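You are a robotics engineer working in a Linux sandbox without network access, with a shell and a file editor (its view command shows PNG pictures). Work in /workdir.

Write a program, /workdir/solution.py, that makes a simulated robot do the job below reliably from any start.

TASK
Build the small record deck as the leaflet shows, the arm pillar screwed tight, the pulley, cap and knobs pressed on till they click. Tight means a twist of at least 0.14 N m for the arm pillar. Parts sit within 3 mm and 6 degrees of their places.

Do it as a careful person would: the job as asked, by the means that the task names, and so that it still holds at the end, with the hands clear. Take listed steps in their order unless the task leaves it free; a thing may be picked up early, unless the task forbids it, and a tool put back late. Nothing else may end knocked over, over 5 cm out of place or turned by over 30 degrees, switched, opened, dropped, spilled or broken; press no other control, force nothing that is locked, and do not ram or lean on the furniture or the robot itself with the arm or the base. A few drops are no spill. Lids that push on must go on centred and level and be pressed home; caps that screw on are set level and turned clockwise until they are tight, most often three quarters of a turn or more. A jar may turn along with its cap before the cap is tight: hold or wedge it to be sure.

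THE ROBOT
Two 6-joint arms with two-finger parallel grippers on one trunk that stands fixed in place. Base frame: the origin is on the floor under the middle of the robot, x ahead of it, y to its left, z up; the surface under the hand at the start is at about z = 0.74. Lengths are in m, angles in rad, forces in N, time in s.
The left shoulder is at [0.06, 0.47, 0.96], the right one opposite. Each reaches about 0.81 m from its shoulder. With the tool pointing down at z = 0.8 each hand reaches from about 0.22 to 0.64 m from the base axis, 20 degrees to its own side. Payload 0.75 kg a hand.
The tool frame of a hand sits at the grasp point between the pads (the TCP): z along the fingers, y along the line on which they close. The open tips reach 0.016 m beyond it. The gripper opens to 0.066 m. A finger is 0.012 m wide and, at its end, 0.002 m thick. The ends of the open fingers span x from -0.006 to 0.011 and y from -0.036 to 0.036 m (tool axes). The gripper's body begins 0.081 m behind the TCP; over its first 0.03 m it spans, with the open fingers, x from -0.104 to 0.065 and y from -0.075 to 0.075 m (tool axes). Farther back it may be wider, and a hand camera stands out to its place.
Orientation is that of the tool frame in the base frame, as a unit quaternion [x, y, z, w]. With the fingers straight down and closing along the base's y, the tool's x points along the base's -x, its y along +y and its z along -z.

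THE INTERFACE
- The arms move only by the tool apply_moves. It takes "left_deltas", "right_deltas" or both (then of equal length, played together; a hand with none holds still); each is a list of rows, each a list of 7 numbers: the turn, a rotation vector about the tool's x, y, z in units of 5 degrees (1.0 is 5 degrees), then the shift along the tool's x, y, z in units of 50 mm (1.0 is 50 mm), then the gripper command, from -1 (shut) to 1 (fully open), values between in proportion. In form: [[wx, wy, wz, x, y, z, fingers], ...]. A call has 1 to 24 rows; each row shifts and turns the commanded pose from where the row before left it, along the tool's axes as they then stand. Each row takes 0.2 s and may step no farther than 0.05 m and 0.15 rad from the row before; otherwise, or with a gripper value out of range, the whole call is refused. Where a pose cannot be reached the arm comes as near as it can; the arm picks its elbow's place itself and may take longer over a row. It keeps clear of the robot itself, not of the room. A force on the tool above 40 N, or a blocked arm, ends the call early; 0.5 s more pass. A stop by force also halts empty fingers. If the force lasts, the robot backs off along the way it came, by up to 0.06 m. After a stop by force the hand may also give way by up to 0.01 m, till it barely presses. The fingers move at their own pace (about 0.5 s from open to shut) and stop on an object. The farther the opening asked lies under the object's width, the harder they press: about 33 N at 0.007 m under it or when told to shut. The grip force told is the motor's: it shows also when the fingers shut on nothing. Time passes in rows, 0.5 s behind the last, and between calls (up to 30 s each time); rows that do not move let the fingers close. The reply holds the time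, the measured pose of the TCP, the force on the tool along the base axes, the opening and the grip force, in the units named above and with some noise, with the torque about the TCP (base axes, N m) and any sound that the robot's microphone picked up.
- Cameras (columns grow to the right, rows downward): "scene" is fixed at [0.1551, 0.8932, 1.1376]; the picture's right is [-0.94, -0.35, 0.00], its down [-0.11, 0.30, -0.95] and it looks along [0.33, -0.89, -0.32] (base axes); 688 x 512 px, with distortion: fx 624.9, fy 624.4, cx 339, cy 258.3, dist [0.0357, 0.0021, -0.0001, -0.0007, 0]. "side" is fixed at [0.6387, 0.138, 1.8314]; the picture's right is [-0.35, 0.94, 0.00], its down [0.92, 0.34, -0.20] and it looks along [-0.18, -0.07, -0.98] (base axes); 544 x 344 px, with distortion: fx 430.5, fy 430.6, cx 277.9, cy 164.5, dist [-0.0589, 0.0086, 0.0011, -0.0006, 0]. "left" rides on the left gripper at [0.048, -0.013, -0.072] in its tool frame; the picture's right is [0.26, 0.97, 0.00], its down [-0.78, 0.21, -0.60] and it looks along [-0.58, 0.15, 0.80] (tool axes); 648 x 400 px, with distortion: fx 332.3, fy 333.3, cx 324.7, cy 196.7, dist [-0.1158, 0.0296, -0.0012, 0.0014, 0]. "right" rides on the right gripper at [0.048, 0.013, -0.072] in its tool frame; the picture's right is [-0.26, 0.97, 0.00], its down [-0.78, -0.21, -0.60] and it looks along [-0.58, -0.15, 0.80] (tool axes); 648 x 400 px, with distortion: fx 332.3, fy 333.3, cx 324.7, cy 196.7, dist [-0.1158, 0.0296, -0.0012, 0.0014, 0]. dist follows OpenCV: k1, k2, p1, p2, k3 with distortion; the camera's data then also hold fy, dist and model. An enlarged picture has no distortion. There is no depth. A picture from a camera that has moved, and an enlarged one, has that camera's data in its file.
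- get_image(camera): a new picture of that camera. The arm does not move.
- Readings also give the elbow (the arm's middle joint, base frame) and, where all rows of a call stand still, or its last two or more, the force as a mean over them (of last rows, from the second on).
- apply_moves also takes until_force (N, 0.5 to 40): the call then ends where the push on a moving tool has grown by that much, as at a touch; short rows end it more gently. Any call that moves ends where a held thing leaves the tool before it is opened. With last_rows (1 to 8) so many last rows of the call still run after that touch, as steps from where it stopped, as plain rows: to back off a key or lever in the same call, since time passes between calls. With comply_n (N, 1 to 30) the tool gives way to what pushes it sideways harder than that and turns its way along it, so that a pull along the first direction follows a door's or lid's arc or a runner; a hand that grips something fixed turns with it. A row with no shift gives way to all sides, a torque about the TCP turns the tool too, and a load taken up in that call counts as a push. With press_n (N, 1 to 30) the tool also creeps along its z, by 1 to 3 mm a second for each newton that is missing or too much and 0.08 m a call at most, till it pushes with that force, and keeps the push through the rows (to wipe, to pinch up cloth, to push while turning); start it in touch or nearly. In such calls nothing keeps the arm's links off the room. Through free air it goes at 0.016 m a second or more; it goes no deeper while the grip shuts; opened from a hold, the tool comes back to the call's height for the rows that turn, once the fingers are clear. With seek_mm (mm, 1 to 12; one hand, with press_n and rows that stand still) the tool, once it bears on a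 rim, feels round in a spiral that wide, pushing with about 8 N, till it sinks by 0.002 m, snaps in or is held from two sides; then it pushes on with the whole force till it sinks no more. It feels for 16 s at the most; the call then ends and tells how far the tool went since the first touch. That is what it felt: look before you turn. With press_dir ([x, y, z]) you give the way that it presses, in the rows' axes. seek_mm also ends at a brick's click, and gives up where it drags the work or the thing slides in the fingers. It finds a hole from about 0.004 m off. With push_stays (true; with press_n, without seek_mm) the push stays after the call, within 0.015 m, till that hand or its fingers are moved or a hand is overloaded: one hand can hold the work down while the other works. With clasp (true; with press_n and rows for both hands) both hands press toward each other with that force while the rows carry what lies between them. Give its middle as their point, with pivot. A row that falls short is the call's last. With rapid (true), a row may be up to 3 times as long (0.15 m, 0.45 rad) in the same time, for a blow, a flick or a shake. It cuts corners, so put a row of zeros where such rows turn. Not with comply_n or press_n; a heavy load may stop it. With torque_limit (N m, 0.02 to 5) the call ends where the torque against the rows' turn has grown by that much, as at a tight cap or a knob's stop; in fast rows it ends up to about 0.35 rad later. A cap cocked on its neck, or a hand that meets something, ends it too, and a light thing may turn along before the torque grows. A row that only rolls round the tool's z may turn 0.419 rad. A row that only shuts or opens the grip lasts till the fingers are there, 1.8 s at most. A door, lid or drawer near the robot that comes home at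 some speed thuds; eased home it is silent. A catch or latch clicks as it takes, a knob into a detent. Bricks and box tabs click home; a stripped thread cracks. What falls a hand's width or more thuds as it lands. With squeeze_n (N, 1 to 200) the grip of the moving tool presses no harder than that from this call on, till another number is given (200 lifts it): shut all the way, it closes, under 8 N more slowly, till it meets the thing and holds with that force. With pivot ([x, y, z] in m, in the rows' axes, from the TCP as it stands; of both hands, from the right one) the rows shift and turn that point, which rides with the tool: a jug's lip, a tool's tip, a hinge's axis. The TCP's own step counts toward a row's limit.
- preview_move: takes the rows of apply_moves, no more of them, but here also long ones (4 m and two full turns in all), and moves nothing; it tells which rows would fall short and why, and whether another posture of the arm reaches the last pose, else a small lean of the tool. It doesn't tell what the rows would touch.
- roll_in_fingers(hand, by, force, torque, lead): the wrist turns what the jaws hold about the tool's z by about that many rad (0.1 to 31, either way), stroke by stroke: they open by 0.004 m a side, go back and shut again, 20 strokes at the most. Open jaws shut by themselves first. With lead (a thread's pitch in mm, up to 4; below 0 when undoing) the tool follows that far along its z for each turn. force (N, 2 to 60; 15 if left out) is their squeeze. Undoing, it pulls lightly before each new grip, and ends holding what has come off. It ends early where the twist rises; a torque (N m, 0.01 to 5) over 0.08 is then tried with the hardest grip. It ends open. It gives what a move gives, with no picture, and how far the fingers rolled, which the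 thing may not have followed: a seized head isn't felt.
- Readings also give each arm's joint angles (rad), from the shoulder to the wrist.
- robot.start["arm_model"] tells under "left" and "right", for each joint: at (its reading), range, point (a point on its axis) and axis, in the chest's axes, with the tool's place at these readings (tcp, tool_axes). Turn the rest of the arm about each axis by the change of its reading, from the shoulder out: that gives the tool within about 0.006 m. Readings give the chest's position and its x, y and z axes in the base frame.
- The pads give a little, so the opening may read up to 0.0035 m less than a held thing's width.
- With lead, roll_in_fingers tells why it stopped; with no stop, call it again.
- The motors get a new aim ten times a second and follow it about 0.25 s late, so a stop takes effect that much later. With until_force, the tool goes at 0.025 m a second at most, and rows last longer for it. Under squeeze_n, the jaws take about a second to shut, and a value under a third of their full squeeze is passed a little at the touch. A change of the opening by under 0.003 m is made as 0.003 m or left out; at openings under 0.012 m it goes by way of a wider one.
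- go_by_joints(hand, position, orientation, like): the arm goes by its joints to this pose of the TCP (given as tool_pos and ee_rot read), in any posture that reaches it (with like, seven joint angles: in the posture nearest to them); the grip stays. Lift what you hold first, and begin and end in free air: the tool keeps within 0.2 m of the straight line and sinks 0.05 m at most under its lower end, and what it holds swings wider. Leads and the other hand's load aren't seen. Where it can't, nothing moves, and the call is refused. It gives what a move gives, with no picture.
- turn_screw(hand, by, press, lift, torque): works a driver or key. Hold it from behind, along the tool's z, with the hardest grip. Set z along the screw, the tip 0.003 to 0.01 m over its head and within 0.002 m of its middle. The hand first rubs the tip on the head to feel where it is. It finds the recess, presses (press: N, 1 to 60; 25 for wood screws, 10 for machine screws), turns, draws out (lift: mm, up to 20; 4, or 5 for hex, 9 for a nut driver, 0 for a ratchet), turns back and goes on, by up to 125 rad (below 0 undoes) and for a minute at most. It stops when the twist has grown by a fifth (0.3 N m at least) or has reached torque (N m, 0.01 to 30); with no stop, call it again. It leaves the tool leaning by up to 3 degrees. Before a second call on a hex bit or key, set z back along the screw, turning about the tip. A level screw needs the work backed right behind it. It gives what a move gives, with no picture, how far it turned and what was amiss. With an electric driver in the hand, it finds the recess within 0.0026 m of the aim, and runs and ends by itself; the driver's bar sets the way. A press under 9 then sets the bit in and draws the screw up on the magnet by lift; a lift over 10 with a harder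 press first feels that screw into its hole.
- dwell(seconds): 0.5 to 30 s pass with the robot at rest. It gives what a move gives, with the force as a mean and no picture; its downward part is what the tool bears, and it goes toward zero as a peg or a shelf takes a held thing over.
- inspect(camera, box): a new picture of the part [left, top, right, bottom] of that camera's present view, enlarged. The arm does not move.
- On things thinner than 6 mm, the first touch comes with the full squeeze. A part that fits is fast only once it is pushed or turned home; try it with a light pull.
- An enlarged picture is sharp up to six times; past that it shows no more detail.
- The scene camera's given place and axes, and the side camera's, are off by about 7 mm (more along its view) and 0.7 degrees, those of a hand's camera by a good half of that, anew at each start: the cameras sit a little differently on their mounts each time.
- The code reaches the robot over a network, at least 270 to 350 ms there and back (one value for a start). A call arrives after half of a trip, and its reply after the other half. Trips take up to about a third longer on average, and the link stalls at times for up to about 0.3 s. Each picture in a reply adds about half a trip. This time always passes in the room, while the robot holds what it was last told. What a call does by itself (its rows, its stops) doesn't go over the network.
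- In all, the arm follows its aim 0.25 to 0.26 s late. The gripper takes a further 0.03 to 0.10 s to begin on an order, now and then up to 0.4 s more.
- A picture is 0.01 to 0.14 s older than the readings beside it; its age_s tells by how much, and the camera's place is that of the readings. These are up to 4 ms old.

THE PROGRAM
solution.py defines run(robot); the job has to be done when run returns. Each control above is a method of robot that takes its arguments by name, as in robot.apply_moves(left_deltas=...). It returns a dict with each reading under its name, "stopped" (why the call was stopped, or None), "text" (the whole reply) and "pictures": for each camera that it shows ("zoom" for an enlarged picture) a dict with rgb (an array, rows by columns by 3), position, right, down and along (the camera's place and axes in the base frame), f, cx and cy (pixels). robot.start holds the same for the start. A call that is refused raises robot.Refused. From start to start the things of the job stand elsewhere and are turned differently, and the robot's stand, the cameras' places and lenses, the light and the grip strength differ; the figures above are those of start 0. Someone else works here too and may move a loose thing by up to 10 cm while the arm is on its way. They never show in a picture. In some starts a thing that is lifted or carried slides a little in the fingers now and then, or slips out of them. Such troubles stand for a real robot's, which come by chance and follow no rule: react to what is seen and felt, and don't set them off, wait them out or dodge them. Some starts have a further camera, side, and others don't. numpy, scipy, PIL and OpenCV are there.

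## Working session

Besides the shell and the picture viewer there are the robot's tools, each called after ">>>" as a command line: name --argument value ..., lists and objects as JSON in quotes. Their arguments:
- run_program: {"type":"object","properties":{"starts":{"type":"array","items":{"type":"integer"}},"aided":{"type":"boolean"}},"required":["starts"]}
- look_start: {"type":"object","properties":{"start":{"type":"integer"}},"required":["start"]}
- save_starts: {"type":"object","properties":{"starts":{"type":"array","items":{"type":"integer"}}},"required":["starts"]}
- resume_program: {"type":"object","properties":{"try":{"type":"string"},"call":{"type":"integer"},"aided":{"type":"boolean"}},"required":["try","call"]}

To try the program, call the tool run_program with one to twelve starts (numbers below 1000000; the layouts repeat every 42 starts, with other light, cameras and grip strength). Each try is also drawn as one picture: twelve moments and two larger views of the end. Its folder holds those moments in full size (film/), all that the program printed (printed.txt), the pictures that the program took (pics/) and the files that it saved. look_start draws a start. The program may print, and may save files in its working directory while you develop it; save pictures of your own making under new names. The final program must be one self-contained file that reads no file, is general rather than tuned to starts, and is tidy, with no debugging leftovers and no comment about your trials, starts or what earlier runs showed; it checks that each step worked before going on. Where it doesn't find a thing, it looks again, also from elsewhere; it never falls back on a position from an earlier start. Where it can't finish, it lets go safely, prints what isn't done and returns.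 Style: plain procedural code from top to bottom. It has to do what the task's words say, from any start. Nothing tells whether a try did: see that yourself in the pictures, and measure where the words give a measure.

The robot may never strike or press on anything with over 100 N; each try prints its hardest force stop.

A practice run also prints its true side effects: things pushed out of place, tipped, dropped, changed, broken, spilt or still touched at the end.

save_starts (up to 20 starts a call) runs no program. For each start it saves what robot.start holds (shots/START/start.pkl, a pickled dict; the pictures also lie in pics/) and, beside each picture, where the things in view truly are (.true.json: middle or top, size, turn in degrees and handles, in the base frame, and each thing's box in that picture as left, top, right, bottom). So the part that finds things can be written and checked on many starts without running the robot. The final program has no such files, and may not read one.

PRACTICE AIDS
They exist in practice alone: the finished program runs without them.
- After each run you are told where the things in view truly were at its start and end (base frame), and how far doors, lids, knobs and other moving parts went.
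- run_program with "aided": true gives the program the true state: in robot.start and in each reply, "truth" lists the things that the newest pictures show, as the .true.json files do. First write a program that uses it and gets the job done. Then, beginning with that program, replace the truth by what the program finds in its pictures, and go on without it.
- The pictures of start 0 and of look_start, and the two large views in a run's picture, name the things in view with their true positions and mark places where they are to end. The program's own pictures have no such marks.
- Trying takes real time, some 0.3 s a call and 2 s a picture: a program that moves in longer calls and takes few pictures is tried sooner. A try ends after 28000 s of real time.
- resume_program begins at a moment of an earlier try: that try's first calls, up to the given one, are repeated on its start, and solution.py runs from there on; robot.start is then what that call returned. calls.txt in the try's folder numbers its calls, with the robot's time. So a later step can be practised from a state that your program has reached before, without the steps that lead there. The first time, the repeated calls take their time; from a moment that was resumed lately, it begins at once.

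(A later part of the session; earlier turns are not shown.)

```bash
cd /workdir && ls && ls src && wc -l src/* && cat src/k_*.py
```

```text
bundle.py
dev.py
ed.py
exp
final.py
lg
mk
mont.py
pics
py
runs
shots
solution.py
sq
src
src_019
src_022
src_025
src_026
start0
tmp
a_geometry.py
b_shapes.py
c_vision.py
d_arms.py
e_room.py
f_motion.py
g_looking.py
h_parts.py
i_planning.py
j_finding.py
k_handling.py
l_fastening.py
m_room.py
n_job.py
y_dev.py
    92 src/a_geometry.py
   176 src/b_shapes.py
   228 src/c_vision.py
   101 src/d_arms.py
    97 src/e_room.py
   245 src/f_motion.py
   301 src/g_looking.py
   113 src/h_parts.py
   139 src/i_planning.py
   212 src/j_finding.py
   361 src/k_handling.py
   121 src/l_fastening.py
    98 src/m_room.py
   178 src/n_job.py
    69 src/y_dev.py
  2531 total


# ---------------------------------------------------------------- measuring a part from near

def box_round(part, pose, margin):
    return (carry(pose, part.shape.corners)[:, None] + margin * np.r_[np.eye(3), -np.eye(3)]).reshape(-1, 3)


def spread_of(part, pose, shift, turn):
    """The covariance of a twist of the part's pose, from the spreads of its core along and about the axes."""
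    return np.linalg.inv(about(pose, part.core.centre, stiffness(shift, turn)))


def nearest_free_arm(place):
    return min(S.arms, key=lambda arm: norm(place - arm.shoulder) + (arm.held is not None))


def cartridge_evidence(part, pose, view):
    """Red (above 0) or no red where only this way round of the headshell would show its cartridge, in square mm."""
    cartridge, eye = part.shape.solids[1:], carry(inv(pose), view.pose[:3, 3])
    points = skin(SimpleNamespace(solids=cartridge), 0.5 * MM)
    points = points[~hidden(part.shape.solids, points, eye) & shown(view, carry(pose, points)) & ~hidden(
        cartridge, carry(END_FOR_END, 1.5 * points - 0.5 * eye), carry(END_FOR_END, eye), -0.4 * MM)]
    if not len(points):
        return 0.0
    pixels, depth = project(view, carry(pose, points))
    cell = 0.7 * MM * view.f / depth.mean()
    tints = np.log((sample(view.levels[0], np.unique(np.round(pixels / cell), axis=0) * cell) + 6) / (view.arm.green + 6))
    return 0.5 * np.clip((tints[:, 0] - tints[:, 1] - 0.33) / 0.2, -1, 1).sum()


def settle_direction(part, arm, views):
    """The headshell's ends look alike but for the cartridge under one of them, so it is also seen from low down."""
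    place, ground = carry(part.pose, part.middle), ground_map(bodies())
    side_on = wrap(2 * (heading(part.pose[:3, 0]) - heading(place - arm.shoulder))) / 2
    evidence = 0.0
    for turn in (side_on, side_on - 0.7 * np.sign(side_on), -side_on):
        T = viewpoint(arm, ground, place, 0.15, turn, 0.95)
        views += [] if T is None else [look_from(arm, T, box_round(part, part.pose, 0.008))]
        while views:
            view = facing(views.pop(), bodies([part])[2:])
            pose = fit_near(part.shape, part.pose, view, spread_of(part, part.pose, 1.5 * MM, 0.02)).pose
            evidence += cartridge_evidence(part, pose, view) - cartridge_evidence(part, pose @ END_FOR_END, view)
            note('direction', part, None, [view], evidence)
        if abs(evidence) > 12:
            break
    part.pose = part.pose @ END_FOR_END if evidence < 0 else part.pose


def examine(part):
    """Looks at a loose part from near and from two sides and fits it afresh; returns the merit of that fit."""
    place, ground, views = carry(part.pose, part.middle), ground_map(bodies()), []
    arm = nearest_free_arm(place)
    for turn in (-0.7, 0.7):
        T = viewpoint(arm, ground, place, 0.14 + part.radius, turn + S.random.uniform(-0.25, 0.25), 0.55)
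        views += [] if T is None else [look_from(arm, T, box_round(part, part.pose, 0.015))]
    fits = []
    for reach, lift in np.array([(10, 0), (14, 2.5), (14, -2.5), (24, 1)]) * MM:
        if not any(fit.merit > CLEAR_MERIT for fit in fits):
            fits += filter(None, [search_part(part, views, [carry(part.pose, part.core.centre) - EZ * 0.012], reach, lift)])
    fit = max(fits, key=lambda fit: fit.merit, default=None)
    note('examine', part, fit, views)
    if fit is None or fit.merit < FAIR_MERIT:
        return 0.0
    part.pose = fit.pose
    if part.name == "headshell":
        settle_direction(part, arm, views)
    return fit.merit


def measure(part, expected, view, spread):
    """The part's fit in this view, near the expected pose."""
    fit = fit_near(part.shape, expected, view, spread)
    fit.merit = max(judge(part, fit.pose, [view]), 0.55 * fit.score)  # In the hand's shadow its colour can't be trusted.
    note('measure', part, fit, [view], expected)
    return fit


def measure_grasp(arm, view, known, span):
    """Fits the held part between the fingers, which keep it centred and square but let it slide and turn.
    One view tells little of depth and tilt, so the known grasp is given up only for a clearly better fit."""
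    part, expected, turned = arm.held, view.tool @ known, np.kron(np.eye(2), view.tool[:3, :3])
    bare, fits = SimpleNamespace(**{**vars(view), "blockers": view.blockers[:1]}), []
    for shift, turn in span * np.array([((1.2, 0.35, 2), (0.9, 1.8, 0.9)), ((5, 1, 6), (3.5, 14, 3.5))]):
        spread = turned @ np.diag(np.r_[shift * MM, turn * DEG] ** 2) @ turned.T
        if part.name == "arm":
            spread[3:, 3:] += np.outer(expected[:3, 2], expected[:3, 2]) * (shift[2] * 3.5 * DEG) ** 2
        spread = np.linalg.inv(about(expected, carry(inv(known), PAD_POINTS[1]), np.linalg.inv(spread)))
        fits.append(measure(part, expected, bare, spread))
    slipped = int(fits[1].score > fits[0].score + 0.1)
    if fits[slipped].merit < FAIR_MERIT:
        return False
    arm.grasp = inv(view.tool) @ fits[slipped].pose
    arm.sure_grasp = arm.grasp if slipped else arm.sure_grasp
    return True


def holding(arm):
    return abs(arm.gap + 1.5 * MM - arm.width) < 5 * MM


def check_grasp(arm):
    """Makes sure that the part is still in the hand, and finds how it sits there."""
    if not holding(arm):
        raise Setback("it is not between the fingers")
    if not measure_grasp(arm, shot(arm, box_round(arm.held, true_tool(arm) @ arm.grasp, 6 * MM)), arm.sure_grasp, 1):
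        raise Setback("it is not seen between the fingers")


# ---------------------------------------------------------------- picking up and putting down

def backed(T, distance):
    return shifted(T, -distance * T[:3, 2])


def reach_for(arm, tool, room):
    """Slides the open fingers round what lies at this pose, with this much room between them to spare."""
    must(glide(arm, backed(tool, 0.017)))
    close_in(arm, tool, PAD_POINTS[1], tool[:3, 2], 0.013, 0.2 * room)
    must(glide(arm, backed(tool, 0.002), stride=0.008))
    close_in(arm, tool, PAD_POINTS[1], tool[:3, 2], -0.3 * MM, 1.2 * MM, 2 * MM)


def grip(part, move):
    """Takes hold of the part as planned, after a last look from just before it."""
    arm, planned = move.arm, pose_of(part)
    arm.opening = min(FULL_GAP, move.width + move.room)
    go(arm, backed(move.tool, BACK_OFF))
    view = facing(shot(arm, box_round(part, planned, 8 * MM)), bodies([part])[2:])
    fit = measure(part, planned, view, spread_of(part, planned, np.array([2.5, 2.5, 1.2]) * MM, 0.03))
    if fit.merit < FAIR_MERIT:
        raise Setback("it is no longer where it was")
    reach_for(arm, fit.pose @ inv(planned) @ move.tool, move.room)
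    middle = carry(inv(true_tool(arm)) @ fit.pose @ inv(move.part_in_hand), PAD_POINTS[1])
    set_fingers(arm, 0)
    arm.held, arm.width = part, move.width
    arm.grasp = arm.sure_grasp = shifted(move.part_in_hand, (middle - PAD_POINTS[1]) * (1, 0, 1))
    note('closed', part, None, [], np.r_[arm.gap, middle - PAD_POINTS[1]] * 1000)
    if not holding(arm):
        raise Setback("the fingers have missed it")


def pick_up(part, move):
    """Lifts a loose part, or draws a mounted one off its seat."""
    arm, way_out = move.arm, -run_in(part) if part.mounted else EZ * 0.025
    grip(part, move)
    goal = shifted(true_tool(arm), way_out)
    for share in (0.6, 0):
        must(glide(arm, shifted(goal, -share * way_out), stride=0.006, free=False))
        if miss_of(arm, goal, np.zeros(3), unit(way_out))[1] > share * norm(way_out) + 7 * MM and force_on(arm) @ unit(way_out) < -14:
            let_go(arm)
            raise Setback("it does not come away")
    part.pose, part.mounted, part.fastened = None, False, False
    check_grasp(arm)


def let_go(arm):
    """Eases off, opens the fingers and draws them back."""
    lean(arm, np.zeros(3), np.zeros(3))
    tool = true_tool(arm)
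    set_fingers(arm, arm.width + FINGER_ROOM)
    arm.held = None
    distances = [d for d in np.linspace(0, BACK_OFF, 8) if d == 0 or within_reach(arm, backed(tool, d), -0.05)]
    glide(arm, backed(tool, distances[-1]), stride=0.008, free=False)


def put_down(arm, tool):
    part, pose = arm.held, tool @ arm.grasp
    go(arm, shifted(tool, EZ * 0.025))
    check_grasp(arm)
    tool = pose @ inv(arm.grasp)
    must(glide(arm, shifted(tool, EZ * 0.003), stride=0.008))
    for _ in range(3):
        short = miss_of(arm, tool, np.zeros(3), -EZ)[1]
        if short < -1.5 * MM or force_on(arm)[2] > 5.5:
            break
        must(nudge(arm, np.zeros(3), -EZ * (short + 2 * MM), -EZ, free=False))
    part.pose = shifted(true_tool(arm) @ arm.grasp, -EZ * miss_of(arm, tool, np.zeros(3), -EZ)[1])
    note('down', part, None, [], np.r_[(true_tool(arm)[:3, 3] - tool[:3, 3]) * 1000, force_on(arm)])
    let_go(arm)


def put_aside(arm):
    """Lowers the held part onto a free spot by feel, however it sits in the fingers."""
    part, ground, now = arm.held, ground_map(bodies()), true_tool(arm)
    points = np.r_[carry(arm.grasp, part.skin), hand_points(arm.gap)[0]]
    options = []
    for spot in free_spots(part, ground):
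        turns = [(0, rot(EZ * turn) @ now[:3, :3]) for turn in np.arange(0, 2 * np.pi, 15 * DEG)]
        turns += [(1.5, tool_turned(heading(spot - arm.shoulder), tilt)) for tilt in GRASP_TILTS[:9]]
        tools = np.array([frame(spot + EZ * (0.012 - (points @ R[2]).min()), R) for _, R in turns])
        costs = tool_costs(arm, tools, arm.gap + FINGER_ROOM, ground, -EZ * 0.01) + [cost for cost, _ in turns]
        options.append((costs.min(), tools[costs.argmin()], spot))
    _, tool, spot = min(options, key=lambda option: option[0])
    go(arm, tool)
    for _ in range(12):
        if force_on(arm)[2] > 6 or carry(true_tool(arm), FINGER_SKIN)[:, 2].min() < spot[2] + 2 * MM:
            break
        must(nudge(arm, np.zeros(3), -EZ * 3.5 * MM, -EZ, free=False))
    part.last_seen = spot
    let_go(arm)


# ---------------------------------------------------------------- mounting

def mounted_things():
    return [(part.shape, pose_of(part)) for part in S.parts if part.mounted]


def find_plinth():
    """Sights the plinth from two sides: where it was, else farther round, else wherever the scene camera shows it."""
    before = S.calibration.copy(), S.doubt.copy()
    for shift, turn, anew in ((0.002, 0.01, None), (0.012, 0.05, None), (0.012, 0.04, 0), (0.012, 0.04, np.pi)):
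        S.calibration, S.doubt = before[0].copy(), before[1].copy()
        if anew is not None:
            coarse, old = plinth_seen_by("scene"), S.calibration[PLINTH_STATE]
            S.calibration[PLINTH_STATE] = *coarse[:2, 3], old[2], old[3] + wrap(2 * (heading(coarse[:3, 0]) - old[3])) / 2 + anew
        loosen_plinth(shift, turn)
        arm = nearest_free_arm(plinth_pose()[:3, 3])
        poses = [viewpoint(arm, ground_map(bodies()), plinth_pose()[:3, 3], 0.27, side, 0.5) for side in (-0.7, 0.7)]
        if all(sight_plinth(look_from(arm, T), mounted_things(), 0.5) for T in poses if T is not None):
            S.plinth_sure = True
            return
    S.calibration, S.doubt = before
    loosen_plinth(0, 0)
    raise Setback("the plinth cannot be found")


def find_board():
    """Fits the board afresh; if it has been shoved, what lies loose on it has gone along."""
    before = S.board
    fit_board(survey(carry(before, BOARD.corners[1::2])), [before])
    note('board', None, None, [], twist_between(before, S.board) * U6)
    for part in S.parts:
        if part.pose is not None and not part.mounted:
            part.pose = S.board @ inv(before) @ part.pose


def measure_base(part, view):
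    """Where the part's base stands as seen from the hand, in the frame in which the hand's pose is reckoned."""
    if len(visible_edges(SHAPES["plinth"], plinth_pose(), facing(view, mounted_things()), 4)[0]) > 70:
        if not sight_plinth(view, mounted_things()) and not S.plinth_sure:
            raise Setback("the plinth is not where it was")
    pose = base_pose(part)
    if part.base:
        base = part_named(part.base)
        fit = measure(base, pose, facing(view, bodies([base])[2:]),
                      spread_of(base, pose, np.array([0.6, 0.6, 0.4]) * MM, np.array([0.4, 0.4, 1.8]) * DEG))
        if fit.merit < FAIR_MERIT and part.level:
            raise Setback("the %s is not where it was" % base.label)
        pose = fit.pose if fit.merit > FAIR_MERIT else pose
    return true_tool(view.arm, view.q) @ inv(view.tool) @ pose


def nearest_seat(part, base, pose):
    """Among the poses that count as seated on this base, the one turned most like the given pose."""
    seats = base @ part.seat @ part.symmetries
    seat = seats[(seats[:, :3, :3] * pose[:3, :3]).sum((1, 2)).argmax()]
    return seat @ frame(R=rot(EZ * rotvec(seat[:3, :3].T @ pose[:3, :3]) * part.round))


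def line_up(arm, tool):
    """Brings the held part to just before its seat; returns the tool's pose at the seat, the way in and the point
    of the part that goes first, in the tool's frame."""
    part = arm.held
    go(arm, shifted(tool, EZ * 0.01 - run_in(part)))
    check_grasp(arm)
    for last in (False, True):
        view = shot(arm)
        base = measure_base(part, view)
        if last and not measure_grasp(arm, view, arm.grasp, 0.6):
            check_grasp(arm)
        tool, way = nearest_seat(part, base, true_tool(arm) @ arm.grasp) @ inv(arm.grasp), base[:3, :3] @ part.way
        if not last or norm(twist_between(true_tool(arm), tool)[3:]) > 2 * DEG:
            must(glide(arm, shifted(tool, EZ * 0.002 * part.level - run_in(part)), stride=0.006))
    mouths = np.array([part.mouth, 2 * part.middle - part.mouth][:1 + part.two_faced])
    return tool, way, carry(arm.grasp, mouths[(carry(tool @ arm.grasp, mouths) @ way).argmax()])


def slide_in(arm, tool, way, mouth):
    """Slides the part toward its seat in short steps; returns how far short of it it has come to rest."""
    part, pull = arm.held, side_pull(arm, mouth, way)
    across, short = miss_of(arm, tool, mouth, way)
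    for step in range(24):
        if step == 0 or (step < 8 and short > part.depth - 0.5 * MM and norm(across) > 1 * MM):
            close_in(arm, tool, mouth, way, part.depth + 1 * MM, 0.6 * MM, 2 * MM)
            across, short = miss_of(arm, tool, mouth, way)
            aim = short
        before, entering, held_back = short, short > part.depth - 4 * MM, (short - aim - 0.5 * MM) * (short < part.depth + 0.5 * MM)
        aim = max(min(aim, short) - (2 if entering else 6) * MM, min(short, 0) - 3 * MM)
        share = 0.8 if short > part.depth - 1.5 * MM else 0.4
        must(nudge(arm, mouth, across * share + way * (short - aim) + pull * max(held_back, min(short, 0) - aim, 0), way,
                   free=aim > part.depth))
        across, short = miss_of(arm, tool, mouth, way)
        note('slide', arm.held, None, [], np.r_[np.r_[aim, short, across] * 1000, force_on(arm)])
        base_has_moved = part.level and -8 * MM < short < min(-1.5 * MM, before - 0.7 * MM)
        if short - aim > (3.5 if part.level and entering else 5) * MM or (aim < -2.9 * MM and not base_has_moved):
            break
    return short


def feel_in(arm, tool, way, mouth):
    """Tries the reckoned place and then those round it till the part goes on; returns how far short of its seat it is.
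    It comes from the side toward which a touch makes it swerve least."""
    depth, pull = arm.held.depth, side_pull(arm, mouth, way)
    first = (EZ if arm.held.level else unit(pull)) * (1.4 + 0.7 * arm.mishaps) * MM
    for offset in [0.4 * MM * pull / max(norm(pull), 0.6)] + [rot(way * angle * DEG) @ first for angle in (0, 180, 60, 240, 120, 300)]:
        short = slide_in(arm, shifted(tool, offset), way, mouth)
        if short < depth - 4 * MM:
            break
        note('retry', arm.held, None, [], np.r_[offset, short] * 1000)
        must(lean(arm, np.zeros(3), mouth))
        must(glide(arm, shifted(true_tool(arm), -way * (max(depth - short, 0) + 3 * MM)), stride=0.006, free=False))
    return short


def install(arm, tool):
    part = arm.held
    tool, way, mouth = line_up(arm, tool)
    S.plinth_sure = False
    short = feel_in(arm, tool, way, mouth)
    loosen_plinth(*((1.5 * MM, 0.6 * DEG) if part.level else (0.5 * MM, 0.15 * DEG)))
    for force in (7, 10) if part.level else (7, 11, 12):
        if (2.5 if part.fastening else 1.2) * MM < short < part.depth - 4 * MM and part.fastening != "screw":
            must(lean(arm, way * force, mouth))
            across, short = miss_of(arm, tool, mouth, way)
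            note('lean', part, None, [], np.r_[np.r_[short, across] * 1000, force_on(arm)])
    allowed = 8.5 * MM if part.fastening == "screw" else 4.5 * MM if part.level else max(4.5 * MM, part.depth - 14 * MM)
    if short > allowed and S.clicks == part.clicks:
        lean(arm, np.zeros(3), mouth)
        glide(arm, shifted(true_tool(arm), -way * (part.depth - short + 0.012)), stride=0.006, free=False)
        raise Setback("it did not go on")
    part.pose = inv(plinth_pose()) @ nearest_seat(part, base_pose(part), true_tool(arm) @ arm.grasp)
    part.mounted = True
    let_go(arm)


def seat_error(part):
    """Looks at a mounted part: how far it is short of its seat, how far to the side of it, and how much turned."""
    arm, fits = nearest_free_arm(pose_of(part)[:3, 3]), []
    for span, side, slope in ((1, 0, 0.9), (3, 0.9, 0.75), (3, -0.9, 0.75)):
        T = viewpoint(arm, ground_map(bodies()), carry(pose_of(part), part.middle), 0.13 + part.radius,
                      side + S.random.uniform(-0.5, 0.5), slope)
        if T is None or (fits and fits[-1].merit > GOOD_MERIT):
            continue
        base = measure_base(part, look_from(arm, T))
        seat, way = nearest_seat(part, base, pose_of(part)), base[:3, :3] @ part.way
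        view = facing(shot(arm, box_round(part, seat, 8 * MM)), bodies([part])[2:])
        spread = spread_of(part, seat, 0.6 * MM * span, np.array([1.5, 1.5, 3]) * DEG * span)
        spread[:3, :3] += np.outer(way, way) * (4 * MM) ** 2
        fits.append(measure(part, seat, view, spread))
        fits[-1].on_base = inv(base) @ fits[-1].pose
    fit = max(fits, key=lambda fit: fit.merit, default=None)
    if fit is None or fit.merit < FAIR_MERIT:
        part.last_seen, part.pose, part.mounted = pose_of(part)[:3, 3], None, False
        raise Setback("it is not on its seat")
    part.pose = inv(plinth_pose()) @ base_pose(part) @ fit.on_base
    seat = nearest_seat(part, np.eye(4), fit.on_base)
    miss = carry(seat, part.core.centre) - carry(fit.on_base, part.core.centre)
    note('seated', part, None, [], fit.on_base[:3, 3] * 1000)
    return miss @ part.way, norm(np.cross(miss, part.way)), norm(twist_between(fit.on_base, seat)[3:])
```

```bash
cd /workdir && cat src/f_*.py src/n_*.py
```

```text
# ---------------------------------------------------------------- moving
# Friction keeps each joint anywhere in a band round its command. An arm's `lag` is how far each joint reads
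# above its command while it turns upward; turning downward it reads a band's width higher.

FRICTION_BAND = np.array([6, 44, 14, 4, 7, 6]) * 0.001
USUAL_LAG = np.array([-2.5, 8, -3, -2, -3, -2.5]) * 0.001
LAG_RANGE = np.array([5, 18, 10, 8, 8, 6]) * 0.001
JOINT_STIFFNESS = np.array([140, 265, 227, 75, 140, 25])  # N m for each radian that a joint is held off its command.
FULL_GAP = 0.066
PARKED = np.array([0, -0.45, 1.75, 0, 1.5, 0])


def listen(reply):
    """Counts the parts that are heard to click home, less those that pop off again."""
    sounds = " ".join(line for line in reply.get("text", "").splitlines() if "heard" in line)
    S.clicks += ("snap" in sounds or "click" in sounds) - ("pop" in sounds)
    return reply


def take_reading(reading):
    S.reading = listen(reading)
    for arm in S.arms:
        arm.q = joints_at(arm, read_tool(arm), np.delete(reading[arm.name + "_joint angles"], 2) * JOINT_SIGNS[arm.name])
        arm.gap = reading[arm.name + "_finger_gap"]


def read_tool(arm):
    return frame(S.reading[arm.name + "_tool_pos"], Rotation.from_quat(S.reading[arm.name + "_ee_rot"]).as_matrix())


def force_on(arm):
    return np.array(S.reading[arm.name + "_ft_force"])


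def strain_for(arm, force, point):
    """How far the command must lie beyond the joints for this point of the tool to press with this force."""
    tool, axes, points = chain(arm, arm.q)
    return np.cross(axes, carry(tool, point) - points) @ force / JOINT_STIFFNESS


def side_pull(arm, point, way):
    """A blocked point that is commanded along `way` swerves, since the joints give unevenly. This sideways shift of
    the command, for each length by which the point is held back, keeps it pressing straight."""
    tool, axes, points = chain(arm, arm.q)
    shift = strain_for(arm, way, point) @ np.cross(axes, carry(tool, point) - points)
    return shift / (shift @ way) - way


def guess_command(arm):
    """Infers the command from the readings, after a call that has set it to the measured pose."""
    bearing = strain_for(arm, -EZ * np.clip(force_on(arm)[2] - 3, 0, 8), np.zeros(3))
    arm.aim = arm.q + bearing - arm.lag - FRICTION_BAND * (0.5, 0, 0.5, 0.5, 0.5, 0.5)


def send_rows(arm, rows, **options):
    """Plays these rows; false if the call was cut short."""
    rows = [[float(value) for value in row] + [float(2 * arm.opening / FULL_GAP - 1)] for row in rows]
    take_reading(S.robot.apply_moves(**{arm.name + "_deltas": rows}, **options))
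    if S.reading["stopped"] or "out of reach" in S.reading["text"]:
        guess_command(arm)
        return False
    return True


def command(arm, aims):
    """Commands these joint angles, a row each; false if the call was cut short."""
    rows = []
    for aim in aims:
        step = inv(chain(arm, arm.aim)[0]) @ chain(arm, aim)[0]
        parts = int(max(norm(step[:3, 3]) / 0.045, norm(rotvec(step[:3, :3])) / 0.14)) + 1
        poses = [chain(arm, q)[0] for q in np.linspace(arm.aim, aim, parts + 1)]
        steps = [inv(a) @ b for a, b in zip(poses, poses[1:])]
        rows += [np.r_[rotvec(s[:3, :3]) / (5 * DEG), s[:3, 3] / 0.05] for s in steps]
        arm.aim = aim
    return all(send_rows(arm, rows[first:first + 24]) for first in range(0, len(rows), 24))


def learn_lag(arm, way, gain):
    """Updates the lag of the joints that have just turned this way (1, -1 or 0 for each)."""
    strain = arm.q - arm.aim
    edge = strain - FRICTION_BAND * (way < 0)
    lag = np.clip(arm.lag + gain * (way != 0) * (edge - arm.lag), strain - FRICTION_BAND, strain)
    arm.lag = np.clip(lag, USUAL_LAG - LAG_RANGE, USUAL_LAG + LAG_RANGE)
    arm.aim = arm.aim + lag - arm.lag  # Any more than that means that the command is not where it was thought to be.


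def follow(arm, path, free=True):
    """Leads the joints through these readings, taking up the friction band wherever one turns back."""
    start = arm.q
    lag, aims, last = np.clip(start - arm.aim, arm.lag, arm.lag + FRICTION_BAND), [], start
    way = np.zeros(6)
    for q in path:
        moving = np.abs(q - last) > 0.0004
        way, last = np.where(moving, np.sign(q - last), way), np.where(moving, q, last)
        aims.append(q - np.where(way > 0, arm.lag, np.where(way < 0, arm.lag + FRICTION_BAND, lag)))
    if not command(arm, aims):
        return False
    if free:
        learn_lag(arm, way * (np.abs(path - start).max(0) > 0.002), 0.85)
    return True


def paced(arm, path, stride):
    """The path cut into rows of about this length, with shorter ones at both ends."""
    poses = [chain(arm, q)[0] for q in path]
    steps = [twist_between(a, b) for a, b in zip(poses, poses[1:])]
    run = np.r_[0, np.cumsum([max(norm(s[:3]), 0.25 * norm(s[3:])) + 1e-9 for s in steps])]
    count = int(run[-1] / stride) + 1
    strides = np.r_[0.4, np.ones(count), 0.4, 0.12, 0.04] if run[-1] > 2 * MM else np.ones(1)
    marks = np.cumsum(strides) / strides.sum() * run[-1]
    return np.array([np.interp(marks, run, joint) for joint in np.transpose(path)]).T


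def straight_path(arm, T):
    here = true_tool(arm)
    step = twist_between(here, T)
    return [arm.q] + [reading_for(arm, nudged(here, step * share)) for share in np.linspace(0, 1, 9)[1:]]


def glide(arm, T, stride=0.012, free=True):
    """Takes the tool to T on a straight line; false if the call was cut short."""
    path = np.array(straight_path(arm, T))
    if ((path[-1] < JOINT_LOW - 0.12) | (path[-1] > JOINT_HIGH + 0.06)).any() or np.abs(np.diff(path, axis=0)).max() > 0.5:
        raise Setback("a pose is out of the arm's reach")
    return follow(arm, paced(arm, path, stride), free)


CUBE = np.stack(np.meshgrid(*[np.linspace(-1, 1, 21)] * 3), -1).reshape(-1, 3)


def nudge(arm, point, shift, way, free=True):
    """Shifts a point that rides with the tool by a few millimetres, most exactly across `way`.

    Small turns are followed unevenly, so the command is only shifted: as far as it takes with the joints' friction."""
    tool, axes, points = chain(arm, arm.q)
    per_shift = np.linalg.inv(np.c_[np.cross(axes, tool[:3, 3] - points), axes].T)[:, :3]
    lever, weights = np.cross(axes, carry(tool, point) - points), np.eye(3) - 0.7 * np.outer(way, way)
    best = shift
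    for span in (7 * MM, 0.8 * MM):
        tries = best + span * CUBE
        strain = arm.q - arm.aim - tries @ per_shift.T
        turns = np.clip(strain, arm.lag, arm.lag + FRICTION_BAND) - strain
        pick = ((((turns @ lever - shift) @ weights) ** 2).sum(1) + 0.01 * ((tries - shift) ** 2).sum(1)).argmin()
        best, turn = tries[pick], turns[pick]
    aimed = chain(arm, arm.aim)[0]
    arm.aim = joints_for(arm, shifted(aimed, best))
    if not send_rows(arm, [np.r_[0, 0, 0, best @ aimed[:3, :3] / 0.1]] * 2):
        return False
    if free:
        learn_lag(arm, np.sign(turn) * (np.abs(turn) > 0.0005), 0.5)
    return True


def must(done):
    if not done:
        raise Setback("the arm was stopped")


def miss_of(arm, T, point, way):
    """How far the point lies from where it would with the tool at T: across `way`, and short along it."""
    miss = carry(T, point) - carry(true_tool(arm), point)
    return miss - way * (miss @ way), float(miss @ way)


def close_in(arm, T, point, way, gap, tolerance, slack=3.5 * MM):
    """Creeps along `way` toward the tool pose T till the point is in line with its place, and short of it by the gap
    or up to `slack` more."""
    for _ in range(8):
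        across, short = miss_of(arm, T, point, way)
        spare = short - gap
        note('close', None, None, [], np.r_[across, spare] * 1000)
        if norm(across) < tolerance and -1 * MM < spare < slack:
            return
        if force_on(arm) @ way < -17 and spare > 3 * MM:
            raise Setback("something is in the way")
        step = spare - 0.3 * slack
        must(nudge(arm, point, 0.85 * across + way * np.minimum(step, max(2 * MM, step - 2 * MM)), way))


def lean(arm, force, point):
    """Makes a point of the tool press on what it touches with this force; false if the call was cut short."""
    strain = strain_for(arm, force, point)
    edge = np.clip(strain / 0.01, -1, 1) * (0.5, 1, 1, 0, 0, 0)
    return command(arm, np.linspace(arm.aim, arm.q + strain - arm.lag - FRICTION_BAND * (1 - edge) / 2, 4)[1:])


def set_fingers(arm, opening):
    arm.opening = float(np.clip(opening, 0, FULL_GAP))
    send_rows(arm, np.zeros((2, 6)))


def way_up(arm, q, ground, points):
    """Joint readings that lead straight up from q till these points on the tool are well clear of everything."""
    path, T = [q], true_tool(arm, q)
    while len(path) < 10 and clearance(ground, T, points, ROOMY) < 0.012 and within_reach(arm, shifted(T, EZ * 0.008), -0.05):
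        T = shifted(T, EZ * 0.008)
        path.append(reading_for(arm, T))


def travel(arm, goal):
    """Swings the joints to these readings, in an arch high enough to clear everything."""
    gaps = np.linspace(arm.gap, arm.opening, 1 if arm.held else int(abs(arm.opening - arm.gap) / (8 * MM)) + 2)
    points = np.unique(np.vstack([hand_points(gap)[0] for gap in gaps]), axis=0)
    if arm.held:
        points = np.r_[points, carry(arm.grasp, arm.held.skin)]
    ground = ground_map(bodies())
    up, down = way_up(arm, arm.q, ground, points), way_up(arm, goal, ground, points)[::-1]
    if norm(true_tool(arm, goal)[:2, 3] - true_tool(arm)[:2, 3]) < 0.004 and np.abs(goal - arm.q).max() < 0.15:
        up, down = up[:1], down[-1:]
    share = np.linspace(0, 1, 61)[:, None]
    arch = np.minimum(1, 7 * np.minimum(share, 1 - share)) * np.array([0, -1, 0, 0, 0, 0])
    across = np.clip(1.2 * share - 0.1, 0, 1)
    best = None
    for height in np.arange(0, 0.65, 0.05):
        path = up[-1] + (across if height else share) * (down[0] - up[-1]) + height * arch
        tools = np.array([true_tool(arm, q) for q in path])
        free = clearance(ground, tools, points, ROOMY)
        ends = [free[end] - 0.004 + 0.5 * np.linalg.norm(tools[:, :3, 3] - tools[end, :3, 3], axis=1) for end in (0, -1)]
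        lack = (np.minimum(0.012, np.minimum(*ends)) - free).max()
        if best is None or lack < best[0]:
            best = (lack, path)
        if lack <= 0:
            break
    rise, rest = paced(arm, up, 0.012)[:-2], paced(arm, np.r_[best[1], down], 0.022 if arm.held else 0.032)
    if len(rise) and len(gaps) > 2:  # The fingers stay as they are till they are clear.
        opening, arm.opening = arm.opening, arm.gap
        risen, arm.opening, rise = follow(arm, rise, free=False), opening, rise[:0]
        must(risen)
    must(follow(arm, np.r_[rise, rest]))


def park(arm):
    if np.abs(arm.q - PARKED).max() > 0.1:
        travel(arm, PARKED)


def go(arm, T):
    """Takes the tool to T through free space, with the other arm out of the way."""
    for other in S.arms:
        if other is not arm:
            park(other)
    travel(arm, reading_for(arm, T))


# ---------------------------------------------------------------- the job

TRIES = 10


def locate(part):
    """Makes sure where a loose part lies; if it has gone, looks round its last place and then everywhere."""
    doubtful, searches = [], ((0, 0), (0.13, 0.06), (0.25, 0.06), (np.inf, 0.06), (np.inf, 0.2))
    for radius, margin in searches if part.vain_searches < 3 else searches[:1]:
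        if radius == np.inf:
            for other in S.parts:
                other.pose = other.pose if other.mounted else None
        if radius == np.inf or (radius and part.last_seen is not None):
            points = table_points(margin)
            if radius < np.inf:
                points = points[np.linalg.norm((points - part.last_seen)[:, :2], axis=1) < radius]
            find_parts(survey(points))
        if part.pose is not None:
            place = carry(part.pose, part.core.centre)
            part.last_seen = place if part.last_seen is None or not radius else part.last_seen
            merit = examine(part)
            if merit > GOOD_MERIT:
                part.last_seen, part.not_at = place, []
                return
            doubtful += [(merit, part.pose)] if merit else []
            part.pose, part.not_at = None, part.not_at + [place] * (radius > 0)
    part.not_at, part.vain_searches = [], part.vain_searches + 1
    if not doubtful:
        raise Setback("it cannot be found")
    part.pose = max(doubtful, key=lambda pair: pair[0])[1]


def fetch(part):
    move = plan_pick(part)
    if move is None:
        return make_room(part)
    note('plan', part, None, [], (move.arm.name, round(angle_between(move.tool[:3, 2], -EZ) / DEG), round(move.own_cost, 2), round(move.cost, 2)))
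    part.places, part.clicks, part.move = move.places, S.clicks, move
    pick_up(part, move)


def finish(part):
    """Looks how a mounted part sits, and fastens it, takes it off again or counts it as done."""
    short, aside, turned = seat_error(part)
    note('error', part, None, [], np.array([short * 1000, aside * 1000, turned / DEG]))
    part.fastened |= part.fastening == "click" and S.clicks > part.clicks
    loose = part.fastening and not part.fastened
    if loose and aside < 2.5 * MM and turned < 9 * DEG and short < part.depth - 3 * MM and part.efforts < 5:
        part.efforts += 1
        part.fastened = press_home(part) if part.fastening == "click" else screw_tight(part, short)
    elif -2.8 * MM < short < {"click": 2.8, "screw": 1.4, None: 1.8}[part.fastening] * MM and aside < 2.5 * MM and turned < 5 * DEG:
        part.pose, part.done = inv(plinth_pose()) @ nearest_seat(part, base_pose(part), pose_of(part)), True
    elif part.doubts < 1 or part.fastened:
        part.doubts += 1
        part.fastened &= part.fastening == "click"
    else:
        part.doubts = 0
        fetch(part)
        raise Setback("it did not sit right")


def advance(part):
    """Takes the next step toward having the part in its place."""
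    holder = next((arm for arm in S.arms if arm.held is part), None)
    if holder:
        goal = plan_place(holder, part.places) if holder.mishaps < (1 if part.level else 3) else None
        if goal is None:
            put_aside(holder)
        else:
            (install if goal[1] else put_down)(holder, goal[0])
        holder.mishaps = 0
    elif part.mounted:
        finish(part)
    else:
        locate(part)
        fetch(part)


def recover(part):
    """After a setback: lets go of what isn't carried, and makes sure where the plinth and the board stand."""
    if part.move:
        part.mishaps[S.arms.index(part.move.arm), part.move.grasp] += 0.1
    for arm in S.arms:
        if arm.held and (arm.held.pose is not None or not holding(arm)):
            part.last_seen = true_tool(arm)[:3, 3]
            let_go(arm)
            seat = base_pose(part) @ part.seat
            if part.pose is None and norm(part.last_seen - seat[:3, 3]) < 0.05:
                part.pose, part.mounted = inv(plinth_pose()) @ seat, True  # It may have stayed on its seat.
        arm.mishaps = arm.mishaps + 1 if arm.held else 0
    find_plinth()
    find_board()


def attempt(label, step, *arguments):
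    """Takes a step; if it goes wrong in any way, says so and returns false."""
    try:
        step(*arguments)
    except Exception as reason:
        print("%s: %s" % (label, reason))
        note('SETBACK', None, None, [], '%s: %s' % (label, reason if isinstance(reason, Setback) else traceback.format_exc()))
        return False
    return True


def mount(part):
    """Works on the part till it is done or too much has gone wrong."""
    setbacks, upset = 0, False
    for _ in range(6 * TRIES):
        upset = not attempt(part.label, recover if upset else advance, part)
        setbacks += upset
        if part.done or setbacks > TRIES:
            break


def on_the_brink(part):
    """Whether the part lies on its round side at the board's very edge, from where a jolt would send it rolling off."""
    x, y, _ = np.abs(carry(inv(S.board) @ part.pose, part.core.centre))
    return part.round and abs(part.pose[2, 2]) < 0.3 and abs(max(x - 0.39, y - 0.16)) < 4 * MM


def lift_away(part):
    locate(part)
    move = plan_pick(part, to_seat=False)
    if move and on_the_brink(part):
        pick_up(part, move)


def get_ready(camera):
    views = look_round(camera)
    learn_green(views)
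    S.parts, S.first_plinth = list_parts(), plinth_pose()
    find_parts(views)
    note('found', None, None, views, ['%s %.2f' % (p.name[:4], p.fit.merit) for p in S.parts if p.pose is not None])


def build():
    """Mounts the parts in the leaflet's order, then looks again at those that only rest on their seats."""
    for part in S.parts:
        if part.pose is not None and on_the_brink(part):
            attempt(part.label, lift_away, part)
            clear_hands()
            attempt(part.label, locate, part)
    for part in S.parts:
        note('checkpoint', part, None, [])
        mount(part)
        if not part.done:
            return
    for part in map(part_named, ("weight", "counterweight", "headshell")):
        part.done = False
        mount(part)


def clear_hand(arm):
    if arm.held and arm.held.pose is not None:
        let_go(arm)
    elif arm.held:
        put_aside(arm)
    park(arm)


def clear_hands():
    for arm in sorted(S.arms, key=lambda arm: arm.held is None):
        for _ in range(3):
            if attempt(arm.name + " hand", clear_hand, arm):
                break


def run(robot):
    start_up(robot)
    if any(attempt("looking round", get_ready, camera) for camera in ("scene", "right", "left")):
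        build()
    clear_hands()
    faults = [part.label + (" is not in its place" if not part.done else " is not known to be fast")
              for part in S.parts or list_parts() if not part.done or (part.fastening and not part.fastened)]
    print("Not done: " + "; ".join(faults) if faults else "The record deck is built.")
```

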